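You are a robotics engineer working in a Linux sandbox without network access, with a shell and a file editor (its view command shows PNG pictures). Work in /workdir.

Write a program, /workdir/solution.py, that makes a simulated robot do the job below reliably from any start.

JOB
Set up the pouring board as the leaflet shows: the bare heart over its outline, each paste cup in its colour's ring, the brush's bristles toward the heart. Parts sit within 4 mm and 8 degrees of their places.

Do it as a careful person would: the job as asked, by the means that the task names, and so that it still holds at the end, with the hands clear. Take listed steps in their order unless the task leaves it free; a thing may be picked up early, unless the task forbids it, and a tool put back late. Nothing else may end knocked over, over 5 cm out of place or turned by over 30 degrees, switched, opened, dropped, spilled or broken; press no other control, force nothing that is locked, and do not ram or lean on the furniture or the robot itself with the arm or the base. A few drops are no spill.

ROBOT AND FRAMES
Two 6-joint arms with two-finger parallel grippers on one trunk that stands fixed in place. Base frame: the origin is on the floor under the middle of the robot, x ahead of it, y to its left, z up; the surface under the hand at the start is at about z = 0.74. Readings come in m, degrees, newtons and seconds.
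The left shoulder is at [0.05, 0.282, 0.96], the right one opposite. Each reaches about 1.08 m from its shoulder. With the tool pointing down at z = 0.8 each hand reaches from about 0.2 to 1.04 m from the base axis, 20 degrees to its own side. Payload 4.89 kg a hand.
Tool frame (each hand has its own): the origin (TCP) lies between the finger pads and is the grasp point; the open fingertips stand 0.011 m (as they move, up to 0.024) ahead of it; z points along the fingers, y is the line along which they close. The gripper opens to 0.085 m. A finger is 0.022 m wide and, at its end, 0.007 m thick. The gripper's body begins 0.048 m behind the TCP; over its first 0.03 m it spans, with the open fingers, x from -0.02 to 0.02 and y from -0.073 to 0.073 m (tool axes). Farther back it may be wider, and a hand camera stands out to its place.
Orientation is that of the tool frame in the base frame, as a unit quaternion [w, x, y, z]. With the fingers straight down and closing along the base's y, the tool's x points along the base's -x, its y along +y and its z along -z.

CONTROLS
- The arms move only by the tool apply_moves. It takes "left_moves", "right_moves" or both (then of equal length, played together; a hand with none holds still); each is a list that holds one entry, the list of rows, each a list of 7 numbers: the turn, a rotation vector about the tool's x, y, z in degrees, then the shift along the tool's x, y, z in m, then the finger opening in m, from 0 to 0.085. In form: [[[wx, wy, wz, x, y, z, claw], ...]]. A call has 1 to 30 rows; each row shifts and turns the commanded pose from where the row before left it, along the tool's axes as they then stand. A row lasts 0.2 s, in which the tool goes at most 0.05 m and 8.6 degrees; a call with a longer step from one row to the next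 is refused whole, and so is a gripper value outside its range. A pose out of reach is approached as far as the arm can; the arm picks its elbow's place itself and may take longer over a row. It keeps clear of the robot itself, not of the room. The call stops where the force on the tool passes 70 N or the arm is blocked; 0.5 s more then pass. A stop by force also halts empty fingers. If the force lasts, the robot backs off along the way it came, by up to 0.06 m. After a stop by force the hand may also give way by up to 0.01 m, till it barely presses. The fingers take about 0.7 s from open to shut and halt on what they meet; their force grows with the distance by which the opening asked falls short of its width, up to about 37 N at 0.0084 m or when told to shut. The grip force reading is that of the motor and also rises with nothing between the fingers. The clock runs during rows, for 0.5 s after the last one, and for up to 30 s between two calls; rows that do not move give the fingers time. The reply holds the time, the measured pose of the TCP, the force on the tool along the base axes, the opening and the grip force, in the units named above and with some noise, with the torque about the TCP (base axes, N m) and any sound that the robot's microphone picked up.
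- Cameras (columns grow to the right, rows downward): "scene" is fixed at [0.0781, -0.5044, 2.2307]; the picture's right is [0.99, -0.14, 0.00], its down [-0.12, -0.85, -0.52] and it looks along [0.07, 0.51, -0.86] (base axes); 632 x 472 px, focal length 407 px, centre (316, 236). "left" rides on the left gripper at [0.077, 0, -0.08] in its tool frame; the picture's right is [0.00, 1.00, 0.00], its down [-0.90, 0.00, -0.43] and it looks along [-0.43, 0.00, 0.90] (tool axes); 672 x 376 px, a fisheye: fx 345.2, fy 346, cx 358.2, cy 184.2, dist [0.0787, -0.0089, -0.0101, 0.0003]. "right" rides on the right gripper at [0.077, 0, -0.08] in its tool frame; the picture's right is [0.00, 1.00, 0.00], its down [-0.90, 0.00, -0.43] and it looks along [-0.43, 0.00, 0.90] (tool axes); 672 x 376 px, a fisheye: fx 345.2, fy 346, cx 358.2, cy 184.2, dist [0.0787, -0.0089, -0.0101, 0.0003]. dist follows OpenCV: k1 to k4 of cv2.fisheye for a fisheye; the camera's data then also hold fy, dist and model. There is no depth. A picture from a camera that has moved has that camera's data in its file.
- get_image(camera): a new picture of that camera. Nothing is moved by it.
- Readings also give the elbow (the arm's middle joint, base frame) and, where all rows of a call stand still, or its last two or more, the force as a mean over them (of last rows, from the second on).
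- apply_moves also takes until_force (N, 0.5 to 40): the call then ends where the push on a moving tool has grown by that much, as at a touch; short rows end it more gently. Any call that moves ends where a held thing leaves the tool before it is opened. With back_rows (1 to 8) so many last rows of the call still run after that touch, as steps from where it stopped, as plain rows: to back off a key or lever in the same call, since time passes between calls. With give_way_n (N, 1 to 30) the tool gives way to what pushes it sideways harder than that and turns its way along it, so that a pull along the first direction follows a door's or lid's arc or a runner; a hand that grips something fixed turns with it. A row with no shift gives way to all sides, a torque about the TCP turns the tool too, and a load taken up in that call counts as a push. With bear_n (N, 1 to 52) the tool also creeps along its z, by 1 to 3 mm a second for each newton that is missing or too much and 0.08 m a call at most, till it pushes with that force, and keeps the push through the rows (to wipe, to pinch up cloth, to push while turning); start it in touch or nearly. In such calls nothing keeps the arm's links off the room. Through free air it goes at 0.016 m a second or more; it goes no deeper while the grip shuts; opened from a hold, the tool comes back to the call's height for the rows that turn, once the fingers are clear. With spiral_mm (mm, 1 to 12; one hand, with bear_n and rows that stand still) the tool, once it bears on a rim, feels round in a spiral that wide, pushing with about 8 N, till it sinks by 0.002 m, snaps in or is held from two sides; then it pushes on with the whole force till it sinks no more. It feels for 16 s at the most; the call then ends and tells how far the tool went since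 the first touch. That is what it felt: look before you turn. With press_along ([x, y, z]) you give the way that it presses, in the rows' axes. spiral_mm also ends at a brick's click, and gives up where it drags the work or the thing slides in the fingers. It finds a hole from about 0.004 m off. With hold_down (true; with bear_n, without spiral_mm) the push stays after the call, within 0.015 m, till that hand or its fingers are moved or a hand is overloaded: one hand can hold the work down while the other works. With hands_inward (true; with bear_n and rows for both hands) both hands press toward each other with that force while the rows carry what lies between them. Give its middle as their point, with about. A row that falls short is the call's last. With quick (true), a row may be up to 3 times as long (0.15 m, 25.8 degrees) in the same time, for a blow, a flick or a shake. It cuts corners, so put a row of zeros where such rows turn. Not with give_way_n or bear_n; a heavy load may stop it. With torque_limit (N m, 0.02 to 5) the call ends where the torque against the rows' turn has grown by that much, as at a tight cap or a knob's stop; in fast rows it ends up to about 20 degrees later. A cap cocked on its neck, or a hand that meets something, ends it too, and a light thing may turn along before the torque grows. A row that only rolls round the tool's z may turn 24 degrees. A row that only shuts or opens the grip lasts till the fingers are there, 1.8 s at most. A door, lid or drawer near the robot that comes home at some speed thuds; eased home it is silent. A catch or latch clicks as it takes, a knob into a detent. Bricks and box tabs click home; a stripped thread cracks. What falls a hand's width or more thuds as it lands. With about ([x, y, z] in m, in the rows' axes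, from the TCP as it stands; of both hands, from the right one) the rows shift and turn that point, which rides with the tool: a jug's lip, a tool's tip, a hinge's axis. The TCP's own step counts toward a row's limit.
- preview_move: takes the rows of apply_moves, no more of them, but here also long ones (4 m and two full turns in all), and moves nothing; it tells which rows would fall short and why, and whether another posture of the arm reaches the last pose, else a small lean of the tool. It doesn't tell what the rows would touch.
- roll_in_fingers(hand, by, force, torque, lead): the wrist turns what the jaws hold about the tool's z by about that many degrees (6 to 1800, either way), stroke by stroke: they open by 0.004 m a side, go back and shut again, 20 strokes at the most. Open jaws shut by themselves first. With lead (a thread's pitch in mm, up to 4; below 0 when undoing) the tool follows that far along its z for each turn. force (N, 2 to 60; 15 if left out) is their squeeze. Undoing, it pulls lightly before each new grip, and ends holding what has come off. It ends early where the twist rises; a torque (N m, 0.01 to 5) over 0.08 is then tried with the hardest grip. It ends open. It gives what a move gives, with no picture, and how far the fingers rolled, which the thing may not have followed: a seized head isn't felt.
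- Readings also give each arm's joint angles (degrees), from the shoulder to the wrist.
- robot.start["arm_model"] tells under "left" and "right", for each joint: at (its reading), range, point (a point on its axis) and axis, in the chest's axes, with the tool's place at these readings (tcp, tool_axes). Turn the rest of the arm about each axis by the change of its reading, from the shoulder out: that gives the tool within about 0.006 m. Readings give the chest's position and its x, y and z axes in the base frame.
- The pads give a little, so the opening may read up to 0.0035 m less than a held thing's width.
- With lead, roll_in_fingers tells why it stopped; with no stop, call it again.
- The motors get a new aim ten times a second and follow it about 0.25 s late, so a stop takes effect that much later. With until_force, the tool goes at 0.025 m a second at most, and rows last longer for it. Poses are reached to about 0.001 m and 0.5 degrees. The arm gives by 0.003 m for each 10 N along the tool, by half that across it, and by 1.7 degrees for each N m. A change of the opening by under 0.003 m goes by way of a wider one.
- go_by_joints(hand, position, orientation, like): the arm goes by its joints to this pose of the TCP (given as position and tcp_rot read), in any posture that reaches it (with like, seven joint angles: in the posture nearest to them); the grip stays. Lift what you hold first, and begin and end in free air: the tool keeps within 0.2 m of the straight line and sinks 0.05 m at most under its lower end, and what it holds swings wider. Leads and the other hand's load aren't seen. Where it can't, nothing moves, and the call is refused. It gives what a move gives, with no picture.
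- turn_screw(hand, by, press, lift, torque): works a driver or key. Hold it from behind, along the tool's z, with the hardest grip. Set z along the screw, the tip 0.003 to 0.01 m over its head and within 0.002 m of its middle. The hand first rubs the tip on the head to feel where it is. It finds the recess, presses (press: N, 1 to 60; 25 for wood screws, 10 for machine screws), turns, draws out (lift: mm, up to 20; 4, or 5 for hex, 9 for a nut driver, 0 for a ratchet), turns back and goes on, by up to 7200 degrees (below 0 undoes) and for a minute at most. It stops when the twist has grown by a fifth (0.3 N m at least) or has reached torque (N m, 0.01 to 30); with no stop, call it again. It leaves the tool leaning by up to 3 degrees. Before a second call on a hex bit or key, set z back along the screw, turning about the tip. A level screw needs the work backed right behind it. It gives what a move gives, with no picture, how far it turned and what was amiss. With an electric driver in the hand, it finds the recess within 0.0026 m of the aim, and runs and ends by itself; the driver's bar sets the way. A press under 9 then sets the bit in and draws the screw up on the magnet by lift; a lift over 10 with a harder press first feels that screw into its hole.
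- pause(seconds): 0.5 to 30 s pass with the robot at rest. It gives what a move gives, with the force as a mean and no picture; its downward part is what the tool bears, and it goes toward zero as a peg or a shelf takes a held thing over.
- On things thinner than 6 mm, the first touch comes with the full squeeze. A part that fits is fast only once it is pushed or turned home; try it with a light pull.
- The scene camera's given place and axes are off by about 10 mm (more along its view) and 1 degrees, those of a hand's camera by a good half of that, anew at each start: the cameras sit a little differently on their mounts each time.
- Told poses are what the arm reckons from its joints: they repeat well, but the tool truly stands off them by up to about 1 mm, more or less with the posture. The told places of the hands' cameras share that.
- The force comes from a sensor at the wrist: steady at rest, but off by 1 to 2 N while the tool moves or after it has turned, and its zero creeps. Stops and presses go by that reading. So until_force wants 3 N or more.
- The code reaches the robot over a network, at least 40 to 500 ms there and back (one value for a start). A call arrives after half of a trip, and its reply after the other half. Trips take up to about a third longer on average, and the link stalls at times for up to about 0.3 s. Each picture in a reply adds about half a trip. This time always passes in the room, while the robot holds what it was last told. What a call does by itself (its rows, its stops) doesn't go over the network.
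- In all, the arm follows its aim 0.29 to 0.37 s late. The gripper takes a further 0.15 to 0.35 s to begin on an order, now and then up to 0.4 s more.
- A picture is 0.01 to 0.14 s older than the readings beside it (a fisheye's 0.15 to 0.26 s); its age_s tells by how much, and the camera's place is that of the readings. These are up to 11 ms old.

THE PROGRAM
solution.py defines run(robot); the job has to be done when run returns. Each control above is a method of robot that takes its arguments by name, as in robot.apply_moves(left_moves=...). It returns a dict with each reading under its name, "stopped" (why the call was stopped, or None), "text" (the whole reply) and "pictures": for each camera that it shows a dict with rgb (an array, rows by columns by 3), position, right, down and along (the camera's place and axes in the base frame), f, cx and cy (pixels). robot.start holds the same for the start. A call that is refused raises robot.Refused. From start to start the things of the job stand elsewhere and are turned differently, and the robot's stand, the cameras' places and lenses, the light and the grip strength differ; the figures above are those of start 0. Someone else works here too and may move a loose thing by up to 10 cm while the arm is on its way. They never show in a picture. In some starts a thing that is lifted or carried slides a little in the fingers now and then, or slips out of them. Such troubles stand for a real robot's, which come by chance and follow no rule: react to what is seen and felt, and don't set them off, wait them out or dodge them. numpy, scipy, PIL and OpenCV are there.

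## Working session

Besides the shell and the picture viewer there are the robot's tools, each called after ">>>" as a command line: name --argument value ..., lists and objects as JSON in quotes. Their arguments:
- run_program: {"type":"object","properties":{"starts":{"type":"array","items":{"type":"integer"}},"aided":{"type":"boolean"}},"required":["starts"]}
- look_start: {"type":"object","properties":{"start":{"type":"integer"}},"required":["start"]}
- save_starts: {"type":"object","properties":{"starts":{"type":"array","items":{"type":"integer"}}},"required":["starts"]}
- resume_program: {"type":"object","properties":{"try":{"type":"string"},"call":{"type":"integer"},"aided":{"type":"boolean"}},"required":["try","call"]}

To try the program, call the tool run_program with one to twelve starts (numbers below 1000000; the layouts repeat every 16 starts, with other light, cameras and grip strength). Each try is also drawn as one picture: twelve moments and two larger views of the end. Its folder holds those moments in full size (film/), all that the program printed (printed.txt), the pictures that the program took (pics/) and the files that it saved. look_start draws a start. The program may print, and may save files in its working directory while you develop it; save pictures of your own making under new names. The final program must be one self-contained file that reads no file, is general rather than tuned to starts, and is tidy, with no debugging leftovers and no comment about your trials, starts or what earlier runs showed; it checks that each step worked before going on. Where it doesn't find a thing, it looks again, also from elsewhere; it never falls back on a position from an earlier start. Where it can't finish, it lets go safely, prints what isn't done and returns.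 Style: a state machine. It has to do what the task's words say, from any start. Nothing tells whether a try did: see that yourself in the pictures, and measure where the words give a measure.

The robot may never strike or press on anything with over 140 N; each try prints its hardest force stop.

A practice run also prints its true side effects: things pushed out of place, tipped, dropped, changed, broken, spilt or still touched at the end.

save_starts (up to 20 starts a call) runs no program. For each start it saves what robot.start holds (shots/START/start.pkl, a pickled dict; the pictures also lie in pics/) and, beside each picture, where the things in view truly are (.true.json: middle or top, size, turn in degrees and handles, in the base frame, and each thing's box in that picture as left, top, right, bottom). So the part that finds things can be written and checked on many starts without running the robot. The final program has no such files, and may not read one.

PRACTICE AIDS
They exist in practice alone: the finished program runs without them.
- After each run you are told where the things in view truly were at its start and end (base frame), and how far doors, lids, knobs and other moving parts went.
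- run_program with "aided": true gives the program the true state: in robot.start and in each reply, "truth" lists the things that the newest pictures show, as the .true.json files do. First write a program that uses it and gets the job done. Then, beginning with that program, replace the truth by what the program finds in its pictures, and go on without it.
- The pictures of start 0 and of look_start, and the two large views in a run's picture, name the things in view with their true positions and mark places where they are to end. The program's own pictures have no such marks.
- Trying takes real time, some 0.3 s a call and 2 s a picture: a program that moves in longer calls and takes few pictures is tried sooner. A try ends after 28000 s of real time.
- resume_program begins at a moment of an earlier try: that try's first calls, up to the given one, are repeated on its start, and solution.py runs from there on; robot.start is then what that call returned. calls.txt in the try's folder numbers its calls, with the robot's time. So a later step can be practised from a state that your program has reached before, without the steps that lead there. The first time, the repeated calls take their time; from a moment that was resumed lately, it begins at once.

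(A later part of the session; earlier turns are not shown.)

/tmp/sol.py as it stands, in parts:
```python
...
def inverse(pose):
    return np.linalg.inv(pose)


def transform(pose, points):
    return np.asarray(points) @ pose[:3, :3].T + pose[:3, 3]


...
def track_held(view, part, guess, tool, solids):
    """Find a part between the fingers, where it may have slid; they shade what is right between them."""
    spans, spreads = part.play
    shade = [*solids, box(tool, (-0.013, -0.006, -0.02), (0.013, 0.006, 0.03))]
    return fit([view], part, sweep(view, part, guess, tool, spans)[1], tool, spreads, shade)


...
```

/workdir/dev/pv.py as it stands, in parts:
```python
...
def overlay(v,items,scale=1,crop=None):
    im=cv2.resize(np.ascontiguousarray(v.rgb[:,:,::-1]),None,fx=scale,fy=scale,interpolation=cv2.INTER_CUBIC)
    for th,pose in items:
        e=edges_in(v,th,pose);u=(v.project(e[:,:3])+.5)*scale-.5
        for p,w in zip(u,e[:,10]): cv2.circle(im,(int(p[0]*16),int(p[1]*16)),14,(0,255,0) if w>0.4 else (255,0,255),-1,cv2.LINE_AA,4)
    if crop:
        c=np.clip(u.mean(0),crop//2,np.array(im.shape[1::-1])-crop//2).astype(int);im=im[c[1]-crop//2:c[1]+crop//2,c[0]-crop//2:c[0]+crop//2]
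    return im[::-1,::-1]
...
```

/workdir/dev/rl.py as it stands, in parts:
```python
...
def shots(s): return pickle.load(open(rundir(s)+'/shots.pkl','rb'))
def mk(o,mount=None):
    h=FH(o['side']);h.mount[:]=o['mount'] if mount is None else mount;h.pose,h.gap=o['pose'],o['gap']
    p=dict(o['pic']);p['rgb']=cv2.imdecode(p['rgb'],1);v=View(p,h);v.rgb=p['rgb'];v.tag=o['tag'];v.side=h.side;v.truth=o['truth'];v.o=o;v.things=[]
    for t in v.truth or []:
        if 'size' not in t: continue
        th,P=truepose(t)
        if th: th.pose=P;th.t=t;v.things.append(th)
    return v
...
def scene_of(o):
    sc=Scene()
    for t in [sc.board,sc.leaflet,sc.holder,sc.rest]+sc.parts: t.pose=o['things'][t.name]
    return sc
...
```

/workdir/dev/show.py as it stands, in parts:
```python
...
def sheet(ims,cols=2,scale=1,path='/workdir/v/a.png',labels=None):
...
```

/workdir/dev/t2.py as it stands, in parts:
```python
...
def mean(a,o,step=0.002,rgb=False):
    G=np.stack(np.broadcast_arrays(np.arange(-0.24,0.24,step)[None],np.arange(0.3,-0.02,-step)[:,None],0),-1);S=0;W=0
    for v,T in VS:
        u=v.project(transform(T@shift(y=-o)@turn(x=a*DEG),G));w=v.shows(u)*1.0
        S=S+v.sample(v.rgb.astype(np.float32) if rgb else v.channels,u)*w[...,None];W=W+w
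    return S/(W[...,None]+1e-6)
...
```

>>> run_program --starts '[39,40,41,42,43,44,45,46,47]' --aided true

```text
start 39: the program ran to its end; ended at 762 s after 367 calls; force stops 0; side effects: none; picture: runs/013_start39/film.png
truly, at the start (base frame, m): pouring board middle [0.753, 0.132, 0.761], turned 12.0 degrees; small riser cup middle [0.506, -0.134, 0.76], turned 50.0 degrees; small riser cup middle [0.664, -0.076, 0.76], turned 72.0 degrees; small riser cup middle [1.069, -0.183, 0.76], turned -46.0 degrees; small riser cup middle [0.843, -0.259, 0.76], turned 175.0 degrees; bare plywood heart middle [0.865, 0.44, 0.775], turned -85.0 degrees; red paste cup middle [0.714, -0.225, 0.768], turned 161.0 degrees; gold paste cup middle [0.931, -0.253, 0.768], turned -145.0 degrees; silver paste cup middle [0.892, -0.149, 0.768], turned -83.0 degrees; alcohol dropper middle [0.827, -0.129, 0.789], turned -77.0 degrees; dabbing brush middle [0.612, 0.419, 0.768], turned -110.0 degrees; upright stir stick middle [0.613, 0.329, 0.809], turned -110.0 degrees; purple heart paperweight middle [0.723, -0.455, 0.748], turned -80.0 degrees; brush holder middle [0.617, 0.396, 0.76], turned -110.0 degrees; pink mailer left inner wall middle [0.745, -0.549, 0.741], turned to -0.0 degrees (shut 90.0, open 0.0); pendant box middle [0.845, -0.455, 0.748], turned -97.0 degrees
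truly, at the end (base frame, m): pouring board middle [0.753, 0.132, 0.761], turned 12.0 degrees; small riser cup middle [0.63, 0.143, 0.774], turned 77.0 degrees; small riser cup middle [0.655, 0.08, 0.774], turned 86.0 degrees; small riser cup middle [0.715, 0.162, 0.774], turned 26.0 degrees; small riser cup middle [0.717, 0.094, 0.774], turned -158.0 degrees; bare plywood heart middle [0.682, 0.104, 0.797], turned 11.0 degrees; red paste cup middle [0.8, 0.218, 0.782], turned -172.0 degrees; gold paste cup middle [0.867, 0.232, 0.782], turned -148.0 degrees; silver paste cup middle [0.815, 0.147, 0.782], turned -56.0 degrees; alcohol dropper middle [0.882, 0.161, 0.803], turned -20.0 degrees; dabbing brush middle [0.84, 0.05, 0.77], turned 12.0 degrees; upright stir stick middle [0.897, 0.104, 0.811], turned -168.0 degrees; brush holder middle [0.617, 0.396, 0.76], turned -110.0 degrees; pink mailer left front ear middle [0.666, -0.623, 0.741], turned to -0.0 degrees (shut 90.0, open 0.0)
truly, parts that move: pink mailer left inner wall turns from 90 (shut) to 0 (open) degrees: -0 at the start, -0 to -0 on the way, -0 at the end; pink mailer left front ear turns from 90 (shut) to 0 (open) degrees: -0 at the start, -0 to -0 on the way, -0 at the end; pink mailer left outer wall turns from 90 (shut) to 0 (open) degrees: -0 at the start, -0 to -0 on the way, -0 at the end; pink mailer left wall top turns from 90 (shut) to 0 (open) degrees: -0 at the start, -0 to -0 on the way, -0 at the end
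The pouring board is set up.

start 40: the program ran to its end; ended at 746 s after 369 calls; force stops 0; side effects: none; picture: runs/013_start40/film.png
truly, at the start (base frame, m): pouring board middle [0.706, 0.166, 0.761], turned -91.0 degrees; small riser cup middle [0.513, 0.176, 0.76], turned 166.0 degrees; small riser cup middle [0.508, -0.152, 0.76], turned -6.0 degrees; small riser cup middle [0.75, -0.076, 0.76], turned 89.0 degrees; small riser cup middle [0.704, -0.192, 0.76], turned -91.0 degrees; bare plywood heart middle [0.757, 0.484, 0.775], turned -83.0 degrees; red paste cup middle [0.787, -0.161, 0.768], turned 61.0 degrees; gold paste cup middle [0.596, -0.177, 0.768], turned -56.0 degrees; silver paste cup middle [0.512, 0.043, 0.768], turned 14.0 degrees; alcohol dropper middle [0.928, -0.116, 0.789], turned -67.0 degrees; dabbing brush middle [0.471, 0.395, 0.768], turned -76.0 degrees; upright stir stick middle [0.523, 0.321, 0.809], turned -76.0 degrees; purple heart paperweight middle [0.573, -0.405, 0.748], turned -80.0 degrees; pendant box middle [0.695, -0.405, 0.748], turned -97.0 degrees; pink mailer left inner wall middle [0.595, -0.499, 0.741], turned to -0.0 degrees (shut 90.0, open 0.0); brush holder middle [0.489, 0.379, 0.76], turned -76.0 degrees
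truly, at the end (base frame, m): pouring board middle [0.706, 0.166, 0.761], turned -91.0 degrees; small riser cup middle [0.677, 0.21, 0.774], turned 165.0 degrees; small riser cup middle [0.678, 0.272, 0.774], turned 37.0 degrees; small riser cup middle [0.744, 0.196, 0.774], turned 117.0 degrees; bare plywood heart middle [0.694, 0.242, 0.797], turned -91.0 degrees; red paste cup middle [0.779, 0.103, 0.782], turned 74.0 degrees; gold paste cup middle [0.779, 0.033, 0.782], turned -42.0 degrees; silver paste cup middle [0.709, 0.105, 0.782], turned 29.0 degrees; alcohol dropper middle [0.707, 0.035, 0.803], turned -83.0 degrees; dabbing brush middle [0.607, 0.096, 0.77], turned -91.0 degrees; upright stir stick middle [0.648, 0.032, 0.811], turned -91.0 degrees; pink mailer left front ear middle [0.516, -0.573, 0.741], turned to -0.0 degrees (shut 90.0, open 0.0); brush holder middle [0.488, 0.379, 0.76], turned -76.0 degrees; pink mailer left wall top middle [0.595, -0.53, 0.741], turned to -0.0 degrees (shut 90.0, open 0.0); pink mailer left inner wall middle [0.595, -0.499, 0.741], turned to -0.0 degrees (shut 90.0, open 0.0); pink mailer left outer wall middle [0.595, -0.563, 0.741], turned to -0.0 degrees (shut 90.0, open 0.0)
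truly, parts that move: pink mailer left inner wall turns from 90 (shut) to 0 (open) degrees: -0 at the start, -0 to -0 on the way, -0 at the end; pink mailer left front ear turns from 90 (shut) to 0 (open) degrees: -0 at the start, -0 to -0 on the way, -0 at the end; pink mailer left wall top turns from 90 (shut) to 0 (open) degrees: -0 at the start, -0 to -0 on the way, -0 at the end; pink mailer left outer wall turns from 90 (shut) to 0 (open) degrees: -0 at the start, -0 to -0 on the way, -0 at the end; pink mailer left back ear turns from 90 (shut) to 0 (open) degrees: 0 at the start, 0 to 0 on the way, 0 at the end
CARRY: the stir stick has slipped out of the fingers
The pouring board is set up.

start 41: the program ran to its end; ended at 782 s after 417 calls; force stops 0; side effects: none; picture: runs/013_start41/film.png
truly, at the start (base frame, m): pouring board middle [0.775, 0.16, 0.761], turned -90.0 degrees; small riser cup middle [0.577, 0.111, 0.76], turned -171.0 degrees; small riser cup middle [0.559, -0.031, 0.76], turned 158.0 degrees; small riser cup middle [0.583, -0.154, 0.76], turned -95.0 degrees; bare plywood heart middle [0.821, 0.469, 0.775], turned -80.0 degrees; red paste cup middle [0.787, -0.117, 0.768], turned -126.0 degrees; gold paste cup middle [0.703, -0.184, 0.768], turned -180.0 degrees; silver paste cup middle [1.078, -0.16, 0.768], turned -143.0 degrees; alcohol dropper middle [0.812, -0.207, 0.789], turned -20.0 degrees; dabbing brush middle [0.52, 0.366, 0.768], turned -78.0 degrees; upright stir stick middle [0.569, 0.29, 0.809], turned -78.0 degrees; brush holder middle [0.537, 0.349, 0.76], turned -78.0 degrees; purple heart paperweight middle [0.673, -0.405, 0.748], turned -80.0 degrees; pendant box middle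 [0.795, -0.405, 0.748], turned -97.0 degrees; pink mailer left inner wall middle [0.695, -0.499, 0.741], turned to -0.0 degrees (shut 90.0, open 0.0); pink mailer left wall top middle [0.695, -0.53, 0.741], turned to -0.0 degrees (shut 90.0, open 0.0)
truly, at the end (base frame, m): pouring board middle [0.775, 0.16, 0.761], turned -90.0 degrees; small riser cup middle [0.745, 0.203, 0.774], turned -154.0 degrees; small riser cup middle [0.745, 0.265, 0.774], turned -172.0 degrees; small riser cup middle [0.813, 0.192, 0.774], turned 138.0 degrees; bare plywood heart middle [0.762, 0.235, 0.797], turned -90.0 degrees; red paste cup middle [0.85, 0.098, 0.782], turned -111.0 degrees; gold paste cup middle [0.851, 0.028, 0.782], turned -160.0 degrees; silver paste cup middle [0.778, 0.097, 0.782], turned -114.0 degrees; alcohol dropper middle [0.778, 0.028, 0.803], turned -4.0 degrees; dabbing brush middle [0.678, 0.09, 0.77], turned -90.0 degrees; upright stir stick middle [0.721, 0.03, 0.811], turned -90.0 degrees; pink mailer left front ear middle [0.616, -0.573, 0.741], turned to -0.0 degrees (shut 90.0, open 0.0); brush holder middle [0.537, 0.349, 0.76], turned -78.0 degrees; pink mailer front wall middle [0.615, -0.68, 0.741], turned to 0.0 degrees (shut 90.0, open 0.0); purple heart paperweight middle [0.673, -0.405, 0.748], turned -80.0 degrees; pink mailer left wall top middle [0.695, -0.53, 0.741], turned to -0.0 degrees (shut 90.0, open 0.0)
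truly, parts that move: pink mailer left inner wall turns from 90 (shut) to 0 (open) degrees: -0 at the start, -0 to -0 on the way, -0 at the end; pink mailer left wall top turns from 90 (shut) to 0 (open) degrees: -0 at the start, -0 to -0 on the way, -0 at the end; pink mailer left front ear turns from 90 (shut) to 0 (open) degrees: -0 at the start, -0 to -0 on the way, -0 at the end; pink mailer front wall turns from 90 (shut) to 0 (open) degrees: 0 at the start, 0 to 0 on the way, 0 at the end; pink mailer left lid wing turns from 90 (shut) to 0 (open) degrees: 0 at the start, 0 to 0 on the way, 0 at the end; pink mailer left back ear turns from 90 (shut) to 0 (open) degrees: 0 at the start, 0 to 0 on the way, 0 at the end
solution.py:1751: RuntimeWarning: invalid value encountered in arccos
  if n=='plan' and job.move: x=f"{m.part.name} {m.hand.side} lean {np.degrees(np.arccos(-m.take.hover[2,2])):.0f},{np.degrees(np.arccos(-m.leave.hover[2,2])):.0f} cost {m.cost():.1f} {'STOP' if m.seat is None else ''} from {m.part.pose[:3,3]}"
APPROACH: the silver paste cup is not where it was
APPROACH: the gold paste cup is not where it was
The pouring board is set up.

start 42: the program ran to its end; ended at 776 s after 370 calls; force stops 0; side effects: none; picture: runs/013_start42/film.png
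truly, at the start (base frame, m): pouring board middle [0.725, 0.06, 0.761], turned -90.0 degrees; small riser cup middle [0.533, -0.028, 0.76], turned -155.0 degrees; small riser cup middle [0.559, -0.195, 0.76], turned -102.0 degrees; small riser cup middle [0.677, -0.278, 0.76], turned 79.0 degrees; small riser cup middle [1.019, -0.28, 0.76], turned 141.0 degrees; bare plywood heart middle [0.827, 0.386, 0.775], turned -71.0 degrees; red paste cup middle [0.796, -0.174, 0.768], turned 51.0 degrees; gold paste cup middle [0.582, -0.338, 0.768], turned -74.0 degrees; silver paste cup middle [0.69, -0.163, 0.768], turned 121.0 degrees; alcohol dropper middle [0.759, -0.269, 0.789], turned 5.0 degrees; dabbing brush middle [0.597, 0.39, 0.768], turned -85.0 degrees; upright stir stick middle [0.637, 0.309, 0.809], turned -85.0 degrees; purple heart paperweight middle [0.623, -0.505, 0.748], turned -80.0 degrees; brush holder middle [0.612, 0.371, 0.76], turned -85.0 degrees; pendant box middle [0.745, -0.505, 0.748], turned -97.0 degrees
truly, at the end (base frame, m): pouring board middle [0.725, 0.06, 0.761], turned -90.0 degrees; small riser cup middle [0.696, 0.166, 0.774], turned -136.0 degrees; small riser cup middle [0.694, 0.103, 0.774], turned -74.0 degrees; small riser cup middle [0.76, 0.091, 0.774], turned 106.0 degrees; small riser cup middle [0.761, 0.178, 0.774], turned 171.0 degrees; bare plywood heart middle [0.711, 0.136, 0.797], turned -90.0 degrees; red paste cup middle [0.801, -0.002, 0.782], turned 70.0 degrees; gold paste cup middle [0.801, -0.071, 0.782], turned -59.0 degrees; silver paste cup middle [0.729, -0.001, 0.782], turned 137.0 degrees; alcohol dropper middle [0.67, -0.027, 0.77], turned 59.0 degrees; dabbing brush middle [0.597, 0.39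, 0.768], turned -85.0 degrees; upright stir stick middle [0.637, 0.309, 0.809], turned -85.0 degrees; purple heart paperweight middle [0.623, -0.505, 0.748], turned -80.0 degrees; pink mailer left front ear middle [0.566, -0.673, 0.741], turned to -0.0 degrees (shut 90.0, open 0.0); brush holder middle [0.612, 0.371, 0.76], turned -85.0 degrees; pink mailer left inner wall middle [0.645, -0.599, 0.741], turned to -0.0 degrees (shut 90.0, open 0.0)
truly, parts that move: pink mailer left front ear turns from 90 (shut) to 0 (open) degrees: -0 at the start, -0 to -0 on the way, -0 at the end; pink mailer left inner wall turns from 90 (shut) to 0 (open) degrees: -0 at the start, -0 to -0 on the way, -0 at the end; pink mailer left wall top turns from 90 (shut) to 0 (open) degrees: -0 at the start, -0 to -0 on the way, -0 at the end; pink mailer left outer wall turns from 90 (shut) to 0 (open) degrees: -0 at the start, -0 to -0 on the way, -0 at the end; pink mailer left back ear turns from 90 (shut) to 0 (open) degrees: 0 at the start, 0 to 0 on the way, 0 at the end
CARRY: the left arm fell short (stopped in row 1 (left hand): the held thing left the tool; the commanded pose is now the measured one)
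APPROACH: the dropper is not where it was
Not found: dropper
Not done: dropper, brush, stir stick

start 43: the program ran to its end; ended at 620 s after 300 calls; force stops 0; side effects: none; picture: runs/013_start43/film.png
truly, at the start (base frame, m): pouring board middle [0.705, 0.163, 0.761], turned -178.0 degrees; small riser cup middle [0.581, -0.02, 0.76], turned 1.0 degrees; small riser cup middle [0.612, -0.2, 0.76], turned 113.0 degrees; small riser cup middle [0.76, -0.173, 0.76], turned -106.0 degrees; small riser cup middle [0.86, -0.049, 0.76], turned 124.0 degrees; bare plywood heart middle [0.81, 0.404, 0.775], turned -82.0 degrees; red paste cup middle [0.855, -0.27, 0.768], turned 135.0 degrees; gold paste cup middle [0.771, -0.043, 0.768], turned -62.0 degrees; silver paste cup middle [0.95, -0.232, 0.768], turned 175.0 degrees; alcohol dropper middle [0.678, -0.053, 0.789], turned 20.0 degrees; dabbing brush middle [0.629, 0.403, 0.768], turned -81.0 degrees; upright stir stick middle [0.674, 0.325, 0.809], turned -81.0 degrees; purple heart paperweight middle [0.673, -0.455, 0.748], turned -80.0 degrees; pendant box middle [0.795, -0.455, 0.748], turned -97.0 degrees; pink mailer left inner wall middle [0.695, -0.549, 0.741], turned to -0.0 degrees (shut 90.0, open 0.0); brush holder middle [0.645, 0.386, 0.76], turned -81.0 degrees
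truly, at the end (base frame, m): pouring board middle [0.705, 0.162, 0.761], turned -177.0 degrees; small riser cup middle [0.736, 0.127, 0.774], turned 20.0 degrees; small riser cup middle [0.746, 0.193, 0.774], turned -74.0 degrees; small riser cup middle [0.824, 0.13, 0.774], turned 143.0 degrees; bare plywood heart middle [0.779, 0.18, 0.797], turned -178.0 degrees; red paste cup middle [0.645, 0.085, 0.782], turned 167.0 degrees; gold paste cup middle [0.577, 0.082, 0.782], turned -46.0 degrees; silver paste cup middle [0.644, 0.157, 0.782], turned -169.0 degrees; alcohol dropper middle [0.574, 0.152, 0.803], turned 39.0 degrees; dabbing brush middle [0.634, 0.258, 0.77], turned -178.0 degrees; upright stir stick middle [0.674, 0.325, 0.809], turned -81.0 degrees; pink mailer left front ear middle [0.616, -0.623, 0.741], turned to -0.0 degrees (shut 90.0, open 0.0); brush holder middle [0.645, 0.386, 0.76], turned -81.0 degrees; purple heart paperweight middle [0.673, -0.455, 0.748], turned -80.0 degrees; pink mailer left inner wall middle [0.695, -0.549, 0.741], turned to -0.0 degrees (shut 90.0, open 0.0); pink mailer left wall top middle [0.695, -0.58, 0.741], turned to -0.0 degrees (shut 90.0, open 0.0)
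truly, parts that move: pink mailer left inner wall turns from 90 (shut) to 0 (open) degrees: -0 at the start, -0 to -0 on the way, -0 at the end; pink mailer left front ear turns from 90 (shut) to 0 (open) degrees: -0 at the start, -0 to -0 on the way, -0 at the end; pink mailer left wall top turns from 90 (shut) to 0 (open) degrees: -0 at the start, -0 to -0 on the way, -0 at the end; pink mailer front wall turns from 90 (shut) to 0 (open) degrees: 0 at the start, 0 to 0 on the way, 0 at the end; pink mailer left outer wall turns from 90 (shut) to 0 (open) degrees: -0 at the start, -0 to -0 on the way, -0 at the end; pink mailer left lid wing turns from 90 (shut) to 0 (open) degrees: 0 at the start, 0 to 0 on the way, 0 at the end
APPROACH: the silver paste cup is not where it was
solution.py:1751: RuntimeWarning: invalid value encountered in arccos
  if n=='plan' and job.move: x=f"{m.part.name} {m.hand.side} lean {np.degrees(np.arccos(-m.take.hover[2,2])):.0f},{np.degrees(np.arccos(-m.leave.hover[2,2])):.0f} cost {m.cost():.1f} {'STOP' if m.seat is None else ''} from {m.part.pose[:3,3]}"
AIM: the brush cannot be set down as it is held
Not done: brush, stir stick

start 44: the program ran to its end; ended at 675 s after 328 calls; force stops 0; side effects: none; picture: runs/013_start44/film.png
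truly, at the start (base frame, m): pouring board middle [0.648, 0.15, 0.761], turned 15.0 degrees; small riser cup middle [0.926, 0.015, 0.76], turned -19.0 degrees; small riser cup middle [0.896, -0.099, 0.76], turned -154.0 degrees; small riser cup middle [0.89, 0.292, 0.76], turned 101.0 degrees; small riser cup middle [0.903, 0.193, 0.76], turned -64.0 degrees; bare plywood heart middle [0.853, 0.431, 0.775], turned -92.0 degrees; red paste cup middle [0.895, -0.206, 0.768], turned 108.0 degrees; gold paste cup middle [0.737, -0.06, 0.768], turned -179.0 degrees; silver paste cup middle [0.719, -0.199, 0.768], turned -55.0 degrees; alcohol dropper middle [1.051, -0.173, 0.789], turned -22.0 degrees; dabbing brush middle [0.614, 0.437, 0.768], turned -121.0 degrees; upright stir stick middle [0.598, 0.349, 0.809], turned -121.0 degrees; brush holder middle [0.614, 0.414, 0.76], turned -121.0 degrees; purple heart paperweight middle [0.723, -0.405, 0.748], turned -80.0 degrees; pink mailer left inner wall middle [0.745, -0.499, 0.741], turned to -0.0 degrees (shut 90.0, open 0.0); pendant box middle [0.845, -0.405, 0.748], turned -97.0 degrees
truly, at the end (base frame, m): pouring board middle [0.648, 0.15, 0.761], turned 15.0 degrees; small riser cup middle [0.615, 0.109, 0.774], turned -33.0 degrees; small riser cup middle [0.524, 0.153, 0.774], turned -121.0 degrees; small riser cup middle [0.553, 0.093, 0.774], turned 71.0 degrees; bare plywood heart middle [0.579, 0.118, 0.797], turned 16.0 degrees; red paste cup middle [0.687, 0.239, 0.782], turned 138.0 degrees; gold paste cup middle [0.755, 0.258, 0.782], turned -148.0 degrees; silver paste cup middle [0.708, 0.17, 0.782], turned -24.0 degrees; alcohol dropper middle [0.775, 0.189, 0.803], turned 9.0 degrees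; dabbing brush middle [0.742, 0.075, 0.77], turned 16.0 degrees; upright stir stick middle [0.792, 0.132, 0.811], turned -164.0 degrees; brush holder middle [0.614, 0.414, 0.76], turned -121.0 degrees; pink mailer left front ear middle [0.666, -0.573, 0.741], turned to -0.0 degrees (shut 90.0, open 0.0); pink mailer front wall middle [0.665, -0.68, 0.741], turned to 0.0 degrees (shut 90.0, open 0.0)
truly, parts that move: pink mailer left inner wall turns from 90 (shut) to 0 (open) degrees: -0 at the start, -0 to -0 on the way, -0 at the end; pink mailer left front ear turns from 90 (shut) to 0 (open) degrees: -0 at the start, -0 to -0 on the way, -0 at the end; pink mailer front wall turns from 90 (shut) to 0 (open) degrees: 0 at the start, 0 to 0 on the way, 0 at the end; pink mailer left wall top turns from 90 (shut) to 0 (open) degrees: -0 at the start, -0 to -0 on the way, -0 at the end
solution.py:1751: RuntimeWarning: invalid value encountered in arccos
  if n=='plan' and job.move: x=f"{m.part.name} {m.hand.side} lean {np.degrees(np.arccos(-m.take.hover[2,2])):.0f},{np.degrees(np.arccos(-m.leave.hover[2,2])):.0f} cost {m.cost():.1f} {'STOP' if m.seat is None else ''} from {m.part.pose[:3,3]}"
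The pouring board is set up.

start 45: the program ran to its end; ended at 908 s after 383 calls; force stops 0; side effects: none; picture: runs/013_start45/film.png
truly, at the start (base frame, m): pouring board middle [0.742, 0.108, 0.761], turned -92.0 degrees; small riser cup middle [0.487, 0.117, 0.76], turned -80.0 degrees; small riser cup middle [0.63, -0.191, 0.76], turned -10.0 degrees; small riser cup middle [0.938, -0.215, 0.76], turned 6.0 degrees; small riser cup middle [0.751, -0.138, 0.76], turned 82.0 degrees; bare plywood heart middle [0.785, 0.393, 0.775], turned -91.0 degrees; red paste cup middle [0.764, -0.233, 0.768], turned 111.0 degrees; gold paste cup middle [0.571, -0.111, 0.768], turned 101.0 degrees; silver paste cup middle [0.624, -0.287, 0.768], turned 9.0 degrees; alcohol dropper middle [0.455, -0.156, 0.789], turned -101.0 degrees; dabbing brush middle [0.529, 0.43, 0.768], turned -91.0 degrees; upright stir stick middle [0.559, 0.345, 0.809], turned -91.0 degrees; brush holder middle [0.541, 0.41, 0.76], turned -91.0 degrees; purple heart paperweight middle [0.623, -0.455, 0.748], turned -80.0 degrees; board rest middle [0.79, 0.393, 0.756], turned -99.0 degrees; pendant box middle [0.745, -0.455, 0.748], turned -97.0 degrees
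truly, at the end (base frame, m): pouring board middle [0.742, 0.108, 0.761], turned -92.0 degrees; small riser cup middle [0.715, 0.153, 0.774], turned -67.0 degrees; small riser cup middle [0.716, 0.214, 0.774], turned 17.0 degrees; small riser cup middle [0.783, 0.224, 0.774], turned 31.0 degrees; small riser cup middle [0.779, 0.138, 0.774], turned 93.0 degrees; bare plywood heart middle [0.731, 0.183, 0.797], turned -92.0 degrees; red paste cup middle [0.814, 0.042, 0.782], turned 139.0 degrees; gold paste cup middle [0.812, -0.028, 0.782], turned 98.0 degrees; silver paste cup middle [0.743, 0.047, 0.782], turned 37.0 degrees; alcohol dropper middle [0.888, -0.255, 0.756], turned 139.0 degrees; dabbing brush middle [0.529, 0.43, 0.768], turned -91.0 degrees; upright stir stick middle [0.559, 0.345, 0.809], turned -91.0 degrees; brush holder middle [0.541, 0.41, 0.76], turned -91.0 degrees; pink mailer left front ear middle [0.566, -0.623, 0.741], turned to -0.0 degrees (shut 90.0, open 0.0); purple heart paperweight middle [0.623, -0.455, 0.748], turned -80.0 degrees; pink mailer left inner wall middle [0.645, -0.549, 0.741], turned to -0.0 degrees (shut 90.0, open 0.0)
truly, parts that move: pink mailer left front ear turns from 90 (shut) to 0 (open) degrees: -0 at the start, -0 to -0 on the way, -0 at the end; pink mailer left inner wall turns from 90 (shut) to 0 (open) degrees: -0 at the start, -0 to -0 on the way, -0 at the end; pink mailer left wall top turns from 90 (shut) to 0 (open) degrees: -0 at the start, -0 to -0 on the way, -0 at the end; pink mailer left outer wall turns from 90 (shut) to 0 (open) degrees: -0 at the start, -0 to -0 on the way, -0 at the end
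solution.py:1751: RuntimeWarning: invalid value encountered in arccos
  if n=='plan' and job.move: x=f"{m.part.name} {m.hand.side} lean {np.degrees(np.arccos(-m.take.hover[2,2])):.0f},{np.degrees(np.arccos(-m.leave.hover[2,2])):.0f} cost {m.cost():.1f} {'STOP' if m.seat is None else ''} from {m.part.pose[:3,3]}"
APPROACH: the dropper is not where it was
Not found: dropper
Not done: dropper, brush, stir stick

start 46: the program ran to its end; ended at 899 s after 418 calls; force stops 0; side effects: none; picture: runs/013_start46/film.png
truly, at the start (base frame, m): pouring board middle [0.582, 0.099, 0.761], turned -3.0 degrees; small riser cup middle [0.659, -0.35, 0.76], turned -178.0 degrees; small riser cup middle [0.705, -0.242, 0.76], turned -6.0 degrees; small riser cup middle [0.474, -0.304, 0.76], turned 23.0 degrees; small riser cup middle [0.813, -0.276, 0.76], turned 79.0 degrees; bare plywood heart middle [0.714, 0.354, 0.775], turned -84.0 degrees; red paste cup middle [0.577, -0.129, 0.768], turned -20.0 degrees; gold paste cup middle [0.47, -0.212, 0.768], turned -11.0 degrees; silver paste cup middle [0.733, -0.325, 0.768], turned -85.0 degrees; alcohol dropper middle [0.768, -0.204, 0.789], turned 178.0 degrees; dabbing brush middle [0.472, 0.375, 0.768], turned -87.0 degrees; upright stir stick middle [0.509, 0.293, 0.809], turned -87.0 degrees; board rest middle [0.719, 0.354, 0.756], turned -92.0 degrees; pouring leaflet middle [0.92, 0.067, 0.873], turned -91.0 degrees; purple heart paperweight middle [0.573, -0.505, 0.748], turned -80.0 degrees; brush holder middle [0.486, 0.356, 0.76], turned -87.0 degrees
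truly, at the end (base frame, m): pouring board middle [0.581, 0.098, 0.761], turned -4.0 degrees; small riser cup middle [0.465, 0.143, 0.774], turned -137.0 degrees; small riser cup middle [0.536, 0.072, 0.774], turned 20.0 degrees; small riser cup middle [0.474, 0.074, 0.774], turned 66.0 degrees; bare plywood heart middle [0.505, 0.088, 0.797], turned -4.0 degrees; red paste cup middle [0.647, 0.17, 0.782], turned 9.0 degrees; gold paste cup middle [0.718, 0.165, 0.782], turned 30.0 degrees; silver paste cup middle [0.645, 0.098, 0.782], turned -59.0 degrees; alcohol dropper middle [0.713, 0.093, 0.803], turned -155.0 degrees; dabbing brush middle [0.643, -0.005, 0.77], turned -4.0 degrees; upright stir stick middle [0.711, 0.032, 0.811], turned 177.0 degrees; purple heart paperweight middle [0.573, -0.505, 0.748], turned -80.0 degrees; brush holder middle [0.486, 0.356, 0.76], turned -87.0 degrees; pink mailer left front ear middle [0.516, -0.673, 0.741], turned to -0.0 degrees (shut 90.0, open 0.0); pink mailer left inner wall middle [0.595, -0.599, 0.741], turned to -0.0 degrees (shut 90.0, open 0.0); puzzle piece middle [0.621, 0.573, 0.752], turned 10.0 degrees
truly, parts that move: pink mailer left front ear turns from 90 (shut) to 0 (open) degrees: -0 at the start, -0 to -0 on the way, -0 at the end; pink mailer left inner wall turns from 90 (shut) to 0 (open) degrees: -0 at the start, -0 to -0 on the way, -0 at the end; pink mailer left wall top turns from 90 (shut) to 0 (open) degrees: -0 at the start, -0 to -0 on the way, -0 at the end; pink mailer left outer wall turns from 90 (shut) to 0 (open) degrees: -0 at the start, -0 to -0 on the way, -0 at the end; pink mailer left back ear turns from 90 (shut) to 0 (open) degrees: 0 at the start, 0 to 0 on the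 way, 0 at the end
The pouring board is set up.

start 47: the program ran to its end; ended at 926 s after 450 calls; force stops 0; side effects: none; picture: runs/013_start47/film.png
truly, at the start (base frame, m): pouring board middle [0.849, 0.114, 0.761], turned -91.0 degrees; small riser cup middle [0.6, -0.044, 0.76], turned -11.0 degrees; small riser cup middle [0.912, -0.231, 0.76], turned -43.0 degrees; small riser cup middle [0.655, -0.23, 0.76], turned 166.0 degrees; small riser cup middle [0.958, -0.145, 0.76], turned 113.0 degrees; bare plywood heart middle [0.879, 0.418, 0.775], turned -81.0 degrees; red paste cup middle [1.083, -0.196, 0.768], turned 119.0 degrees; gold paste cup middle [0.768, -0.156, 0.768], turned 154.0 degrees; silver paste cup middle [0.856, -0.139, 0.768], turned 108.0 degrees; alcohol dropper middle [0.753, -0.231, 0.789], turned -66.0 degrees; dabbing brush middle [0.606, 0.316, 0.768], turned -72.0 degrees; upright stir stick middle [0.663, 0.246, 0.809], turned -72.0 degrees; brush holder middle [0.624, 0.301, 0.76], turned -72.0 degrees; purple heart paperweight middle [0.723, -0.455, 0.748], turned -80.0 degrees; pink mailer left inner wall middle [0.745, -0.549, 0.741], turned to -0.0 degrees (shut 90.0, open 0.0); pendant box middle [0.845, -0.455, 0.748], turned -97.0 degrees
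truly, at the end (base frame, m): pouring board middle [0.849, 0.114, 0.761], turned -91.0 degrees; small riser cup middle [0.82, 0.158, 0.774], turned 2.0 degrees; small riser cup middle [0.82, 0.219, 0.774], turned -14.0 degrees; small riser cup middle [0.887, 0.145, 0.774], turned 156.0 degrees; bare plywood heart middle [0.836, 0.189, 0.797], turned -91.0 degrees; red paste cup middle [0.924, 0.05, 0.782], turned -122.0 degrees; gold paste cup middle [0.923, -0.019, 0.782], turned 153.0 degrees; silver paste cup middle [0.852, 0.053, 0.782], turned 134.0 degrees; alcohol dropper middle [0.85, -0.019, 0.803], turned -52.0 degrees; dabbing brush middle [0.75, 0.042, 0.77], turned -91.0 degrees; upright stir stick middle [0.796, -0.03, 0.81], turned -90.0 degrees; pink mailer left front ear middle [0.666, -0.623, 0.741], turned to -0.0 degrees (shut 90.0, open 0.0)
truly, parts that move: pink mailer left inner wall turns from 90 (shut) to 0 (open) degrees: -0 at the start, -0 to -0 on the way, -0 at the end; pink mailer left front ear turns from 90 (shut) to 0 (open) degrees: -0 at the start, -0 to -0 on the way, -0 at the end; pink mailer left back ear turns from 90 (shut) to 0 (open) degrees: 0 at the start, 0 to 0 on the way, 0 at the end; pink mailer left outer wall turns from 90 (shut) to 0 (open) degrees: -0 at the start, -0 to -0 on the way, -0 at the end; pink mailer left wall top turns from 90 (shut) to 0 (open) degrees: -0 at the start, -0 to -0 on the way, -0 at the end; pink mailer left lid wing turns from 90 (shut) to 0 (open) degrees: 0 at the start, 0 to 0 on the way, 0 at the end
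APPROACH: the silver paste cup is not where it was
APPROACH: the red paste cup is not where it was
APPROACH: the red paste cup is not where it was
APPROACH: the red paste cup is not where it was
APPROACH: the red paste cup is not where it was
The pouring board is set up.
```

```bash
cd /workdir; sed -i 's/np.arccos(-m.take.hover\[2,2\])/np.arccos(min(1,-m.take.hover[2,2]))/; s/np.arccos(-m.leave.hover\[2,2\])/np.arccos(min(1,-m.leave.hover[2,2]))/' dev/spy.py; for s in 42 45; do echo == $s; grep -A30 "dropper" runs/013_start$s/log.txt | cut -c1-210 | head -16; done; echo == 43; grep -A40 "brush left\|brush right" runs/013_start43/log.txt | cut -c1-170 | head -22; echo == 40; grep -A12 "stir stick [lr]" runs/013_start40/log.txt | cut -c1-170 | head -14; echo == 47; grep -A1 "red paste" runs/013_start47/log.txt | grep -v "^recover\|^--" | cut -c1-170
```

```text
== 42
plan c257 v61 t515 cpu1 dropper right lean 0,0 cost 0.1  from [ 0.76  -0.269  0.74 ]
  approach c266 v64 t530 cpu0 err [0.7 0.2 0. ] tilt 0.0/0 0.77/1.00/0.4mm/0.0 0.85/1.00/0.3mm/0.0 0.85/1.00/0.4mm/0.0
  grasp c268 v64 t534 cpu0 gap 0.0325
  aim c272 v65 t540 cpu0 err [-3.5  3.9 -8.9] tilt 3.1/1 0.90/0.55/9.0mm/2.7 B[0.1 0. ]
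  set_down c278 v65 t551 cpu0  feel True [-0.1 -0.3  4.1]
  check c285 v68 t565 cpu0 err [ 52.2 -49.3  33. ] tilt 0.0/90 seat False off 7.6 0.30/1.00/13.0mm/0.0 0.56/0.99/7.6mm/0.0 B[-0.2  0.4] 0.32/0.99/5.4mm/0.0
plan c285 v68 t565 cpu2 dropper right lean 0,0 cost 0.2  from [ 0.722 -0.076  0.754]
!! approach c289 v69 Trouble('the dropper is not where it was') 0.41/1.00/5.5mm/0.0 err [ 52.2 -49.3  33. ] tilt 0.0/90
recover c290 v69 t576 cpu0 
search c368 v90 t768 cpu21 21 views
  finish c370 v90 t776 cpu0 
== 45
plan c264 v62 t595 cpu2 dropper left lean nan,0 cost 0.3  from [ 0.455 -0.156  0.74 ]
  approach c277 v65 t630 cpu0 err [0.6 1.2 0. ] tilt 0.0/0 0.76/1.00/1.3mm/0.0 0.83/1.00/0.4mm/0.0 0.84/1.00/0.2mm/0.0
  grasp c279 v65 t635 cpu0 gap 0.0324
  aim c283 v66 t642 cpu0 err [ -4.4  -3.9 -10.8] tilt 3.2/0 0.93/0.60/10.8mm/3.3 B[-0.1  0.4]
  set_down c289 v66 t655 cpu0  feel True [0.7 0.2 2.5]
  check c295 v69 t668 cpu0 err [-155.3  226.9   47. ] tilt 0.0/90 seat False off 8.0 0.32/0.97/7.7mm/0.0 0.52/0.98/7.6mm/0.0 0.57/0.99/8.0mm/0.0 B[-0.   0.2]
plan c295 v69 t668 cpu1 dropper left lean 0,0 cost 0.1  from [ 0.733 -0.028  0.754]
!! approach c298 v70 Trouble('the dropper is not where it was') 0.39/1.00/5.4mm/0.0 err [-155.3  226.9   47. ] tilt 0.0/90
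recover c299 v70 t676 cpu0 
search c381 v91 t900 cpu19 21 views
  finish c383 v91 t908 cpu0 
== 43
plan c278 v67 t569 cpu0 brush left lean 0,0 cost 2.5  from [0.629 0.402 0.768]
  approach c289 v70 t594 cpu0 err [-0.1 -0.9  0. ] tilt 0.0/18 yaw 0.3 0.78/0.97/0.1mm/0.2 0.82/0.97/0.1mm/0.0 0.84/0.81/0.4mm/0.0
  grasp c291 v70 t598 cpu0 gap 0.007
!! aim c295 v71 Trouble('the brush cannot be set down as it is held') 0.90/0.33/5.0mm/3.1 B[-0.3 -1.4] err [-0.6 -0.8  5.3] tilt 3.0/18 yaw -0.4
recover c295 v71 t607 cpu0 
  finish c300 v71 t620 cpu0 
== 40
plan c283 v67 t553 cpu0 stir stick left lean 3,0 cost 0.2  from [0.521 0.324 0.752]
  approach c292 v70 t565 cpu0 err [-1.3  2.  -0. ] tilt 1.4/2 yaw 0.2 0.96/0.70/0.6mm/1.7 0.95/0.80/0.0mm/0.2 0.97/0.80/0.1mm/0.9
  grasp c294 v70 t569 cpu0 gap 0.0
!! carry c294 v70 Trouble('the stir stick has slipped out of the fingers') err [-1.3  2.  -0. ] tilt 1.4/2 yaw 0.2
recover c296 v70 t573 cpu0 
search c301 v72 t582 cpu25 2 views
plan c301 v72 t582 cpu0 stir stick left lean 5,0 cost 0.3  from [0.522 0.322 0.752]
  approach c309 v75 t619 cpu0 err [ 0.7 -0.7 -0.1] tilt 3.9/5 yaw -0.2 0.97/0.70/0.1mm/1.1 0.97/0.70/0.2mm/0.3 0.99/0.70/0.4mm/0.4
  grasp c311 v75 t623 cpu0 gap 0.002
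  aim c315 v76 t630 cpu0 err [-0.3  0.   0. ] tilt 1.8/0 yaw 179.7 0.98/0.45/2.7mm/1.5 B[-0.1  0. ]
  set_down c321 v76 t642 cpu0  feel True [-0.5  0.7  0.4]
  check c322 v77 t642 cpu0 err [-0.1 -3.5 -0. ] tilt 0.3/5 yaw -0.2 seat True off 0.6 0.97/0.70/0.6mm/0.3 B[-0.1  0.3]
plan c322 v77 t642 cpu0 
inspect c335 v79 t675 cpu1  0.99/1.00/0.2mm/0.2 B[-0.1 -0.1] 0.97/0.93/0.2mm/0.0 B[ 0.4 -0.3] 0.98/0.92/0.7mm/0.0 B[ 0.4 -0.3] 0.98/0.92/0.2mm/0.0 B[ 0.4 -0.3] 0.64/0.96/
== 47
plan c244 v58 t521 cpu2 red paste cup right lean 54,54 cost 1.4 STOP from [ 1.083 -0.195  0.74 ]
!! approach c253 v61 Trouble('the red paste cup is not where it was') 0.96/1.00/4.9mm/0.0 0.66/1.00/0.5mm/0.0 0.86/1.00/8.4mm/0.0 err [-4.  -1.2  0.5] tilt 0.0/0
plan c261 v63 t550 cpu2 red paste cup right lean 54,54 cost 1.4 STOP from [ 1.082 -0.196  0.74 ]
!! approach c268 v65 Trouble('the red paste cup is not where it was') 0.95/1.00/2.9mm/0.0 0.76/1.00/9.5mm/0.0 err [-3.5 -0.9  0.5] tilt 0.0/0
plan c276 v67 t578 cpu2 red paste cup right lean 54,54 cost 1.4 STOP from [ 1.082 -0.196  0.74 ]
!! approach c285 v70 Trouble('the red paste cup is not where it was') 0.94/1.00/3.5mm/0.0 0.81/1.00/1.0mm/0.0 0.86/1.00/8.2mm/0.0 err [-3.9 -1.3  0.5] tilt 0.0/0
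plan c293 v72 t609 cpu2 red paste cup right lean 54,54 cost 1.4 STOP from [ 1.082 -0.196  0.74 ]
!! approach c302 v75 Trouble('the red paste cup is not where it was') 0.92/1.00/3.7mm/0.0 0.73/1.00/1.7mm/0.0 0.83/1.00/7.7mm/0.0 err [-4.2 -1.3  0.5] tilt 0.0/0
plan c310 v77 t639 cpu2 red paste cup right lean 42,42 cost 1.4 STOP from [ 1.082 -0.196  0.74 ]
  approach c319 v80 t656 cpu0 err [-3.1 -0.1  0.5] tilt 0.0/0 0.92/1.00/2.1mm/0.0 0.86/1.00/0.5mm/0.0 0.85/1.00/0.6mm/0.0
plan c332 v82 t680 cpu1 red paste cup left lean 15,15 cost 0.8  from [ 0.596 -0.048  0.74 ]
  approach c343 v85 t708 cpu0 err [-0.4  1.   0.5] tilt 0.0/0 0.96/1.00/1.5mm/0.0 0.95/1.00/0.3mm/0.0 0.92/1.00/0.3mm/0.0
```

```bash
cd /workdir/dev && cat > ih.py <<'E'
from rl import *
ims=[];lab=[]
for a in sys.argv[1:]:
    s,i=a.split(':');s=int(s) if s.isdigit() else s;o=shots(s)[int(i)];v=mk(o);sc=scene_of(o);p=[p for p in sc.parts if p.name==o['tag'][4:]][0]
    x=track_held(v,p,p.pose,o['tool'],[]);print(a,round(x.support,2),round(x.seen,2),(x.pose-p.pose)[:3,3]*1000)
    ims+=[overlay(v,[(p,P)])[:,140:540] for P in (p.pose,x.pose)];lab+=[a+' guess','fit']
sheet(ims,4,0.85,labels=lab)
E
python ih.py 42:64 45:65 22:63 43:70; grep -h -A3 "^plan.* dropper" ../runs/01[123]*/log.txt | grep aim | cut -c1-120
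```

```text
42:64 0.9 0.55 [-1.737  2.154 -8.53 ]
45:65 0.93 0.6 [ -2.012  -2.107 -10.444]
22:63 0.93 0.67 [-2.487 -1.035 -1.271]
43:70 0.9 0.33 [ 1.629 -0.477  4.662]
  aim c265 v64 t644 cpu0 err [ 3.3  4.  -4.3] tilt 4.7/0 0.84/0.68/4.5mm/4.6 B[0.  1.5]
  aim c335 v76 t756 cpu0 err [ 2.2  0.9 -1.3] tilt 2.8/1 0.92/0.68/3.9mm/2.9 B[0.6 0.1]
  aim c291 v71 t610 cpu0 err [ 1.6  0.2 -2.4] tilt 1.0/0 0.98/0.66/2.8mm/0.9 B[ 0.  -0.6]
  aim c369 v90 t835 cpu0 err [-2.4 -4.3  2. ] tilt 0.4/0 0.98/0.67/3.3mm/0.7 B[-0.6 -0.8]
  aim c258 v60 t546 cpu0 err [0.6 0.7 0.1] tilt 1.3/0 0.96/0.66/0.8mm/1.5 B[0.2 0.6]
  aim c249 v61 t493 cpu0 err [-1.1  0.1  0.7] tilt 0.8/0 0.96/0.66/2.4mm/0.8 B[-0.1  0.1]
  aim c291 v68 t570 cpu0 err [ 0.1 -0.1  1. ] tilt 0.4/1 0.98/0.59/1.8mm/0.1 B[-0.3  0.1]
  aim c272 v65 t540 cpu0 err [-3.5  3.9 -8.9] tilt 3.1/1 0.90/0.55/9.0mm/2.7 B[0.1 0. ]
  aim c266 v65 t531 cpu0 err [-2.2  2.3 -5.9] tilt 2.8/0 0.96/0.59/6.4mm/2.8 B[-0.   0.5]
  aim c253 v60 t526 cpu0 err [ 2.7  3.5 -2.7] tilt 5.8/0 0.93/0.68/2.7mm/5.6 B[-0.7  0.6]
  aim c283 v66 t642 cpu0 err [ -4.4  -3.9 -10.8] tilt 3.2/0 0.93/0.60/10.8mm/3.3 B[-0.1  0.4]
  aim c254 v60 t511 cpu0 err [ 0.1  0.1 -2.1] tilt 1.4/0 0.98/0.69/2.6mm/1.3 B[-0.4  0.2]
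  aim c374 v91 t767 cpu0 err [ 2.7  2.8 -6.4] tilt 2.5/0 0.92/0.66/6.4mm/2.6 B[-0.2 -0.2]
```

View /workdir/v/a.png

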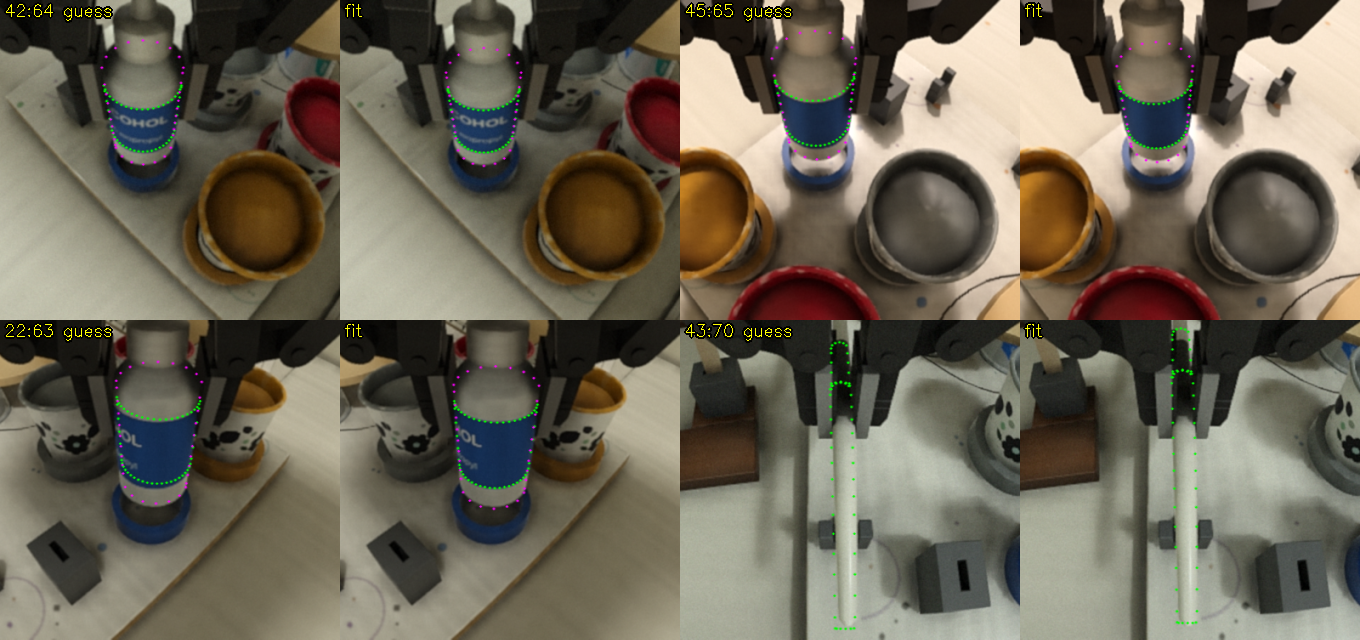

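```bash
cd /workdir/dev && cat > ih2.py <<'E'
from rl import *
import os
def mid(p,P): return transform(P,(0,0,{Riser:0.02,PasteCup:0.0285,Dropper:0.049,Stick:0.057}.get(type(p),0)))
def cases(pat):
    for d in sorted(glob.glob('/workdir/runs/'+pat)):
        d=os.path.basename(d);O=shots(d)
        for i,o in enumerate(O):
            if o['tag'].startswith('aim') and 'heart' not in o['tag'] and O[i-1]['tag'].startswith('approach') and o['truth']:
                sc=scene_of(o);p=[p for p in sc.parts if p.name==o['tag'][4:]][0]
                key={'riser':'riser','brush':'dabbing','stir':'stir'}.get(p.name.split()[0],p.name)
                f=lambda o,P:min([t for t in o['truth'] if key in t['name']] or [None],key=lambda t:t and np.linalg.norm(t['centre']-mid(p,P)))
                t=f(o,p.pose);q=O[i-1];t0=f(q,q['things'][p.name])
                if t and t0: yield d,i,o,p,t,transform(inverse(o['tool']),t['centre']),transform(inverse(q['pose']),t0['centre']),t0
if __name__=='__main__':
  import collections;R=collections.defaultdict(list)
  for d,i,o,p,t,c,c0,t0 in cases('01[1-3]*'):
    e=(c-transform(inverse(o['tool']),mid(p,p.pose)))*1000;k=p.name.split()[0] if 'paste' not in p.name else 'paste';R[k].append([*e,*(c-c0)*1000])
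    if np.abs(e).max()>2.4 or t['tilt']>2 and k!='brush': print(d,i,p.name,'vs nominal',e.round(1),'vs grasp',((c-c0)*1000).round(1),'tilt',t0['tilt'],t['tilt'])
  for k,r in R.items(): print(k,len(r),np.mean(r,0).round(1),np.std(r,0).round(1))
E
python ih2.py
```

```text
011_start22 73 stir stick vs nominal [-2.5  0.1 -1.1] vs grasp [ 0.1 -0.3  0.1] tilt 2 3
012_start33 19 riser cup 1 vs nominal [-0.4  0.4  3.7] vs grasp [-0.8  1.9  3.6] tilt 0 1
012_start33 75 dropper vs nominal [0.3 1.4 2.6] vs grasp [0.4 1.8 3.5] tilt 0 1
012_start36 80 stir stick vs nominal [-3.5 -0.1  1.7] vs grasp [0.5 0.2 0.4] tilt 2 4
013_start46 54 red paste cup vs nominal [-1.5 -0.2  8.1] vs grasp [ 0.3 -1.3  7.3] tilt 0 1
013_start46 76 stir stick vs nominal [-2.1  0.2 25.4] vs grasp [-1.4  0.5 25.7] tilt 5 1
013_start47 80 red paste cup vs nominal [-2.2 -0.1  3.2] vs grasp [-0.4 -0.2  0.3] tilt 0 1
riser 60 [-0.3 -0.  -0.4 -0.2  0.  -0.4] [0.8 0.5 0.8 0.5 1.  0.7]
paste 40 [-0.1 -0.1  0.6 -0.1  0.   0.1] [0.8 0.4 1.4 0.4 0.8 1.2]
dropper 13 [-0.1  0.2  0.2 -0.2 -0.   0.4] [0.9 0.7 0.7 0.5 1.2 0.9]
brush 13 [-0.1  0.1  0.3  0.1  0.1  0.2] [1.1 0.3 0.6 0.4 0.8 0.3]
stir 14 [-1.6  0.2  2.1 -0.3 -0.   1.9] [0.9 0.3 6.5 0.5 0.7 6.6]
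```

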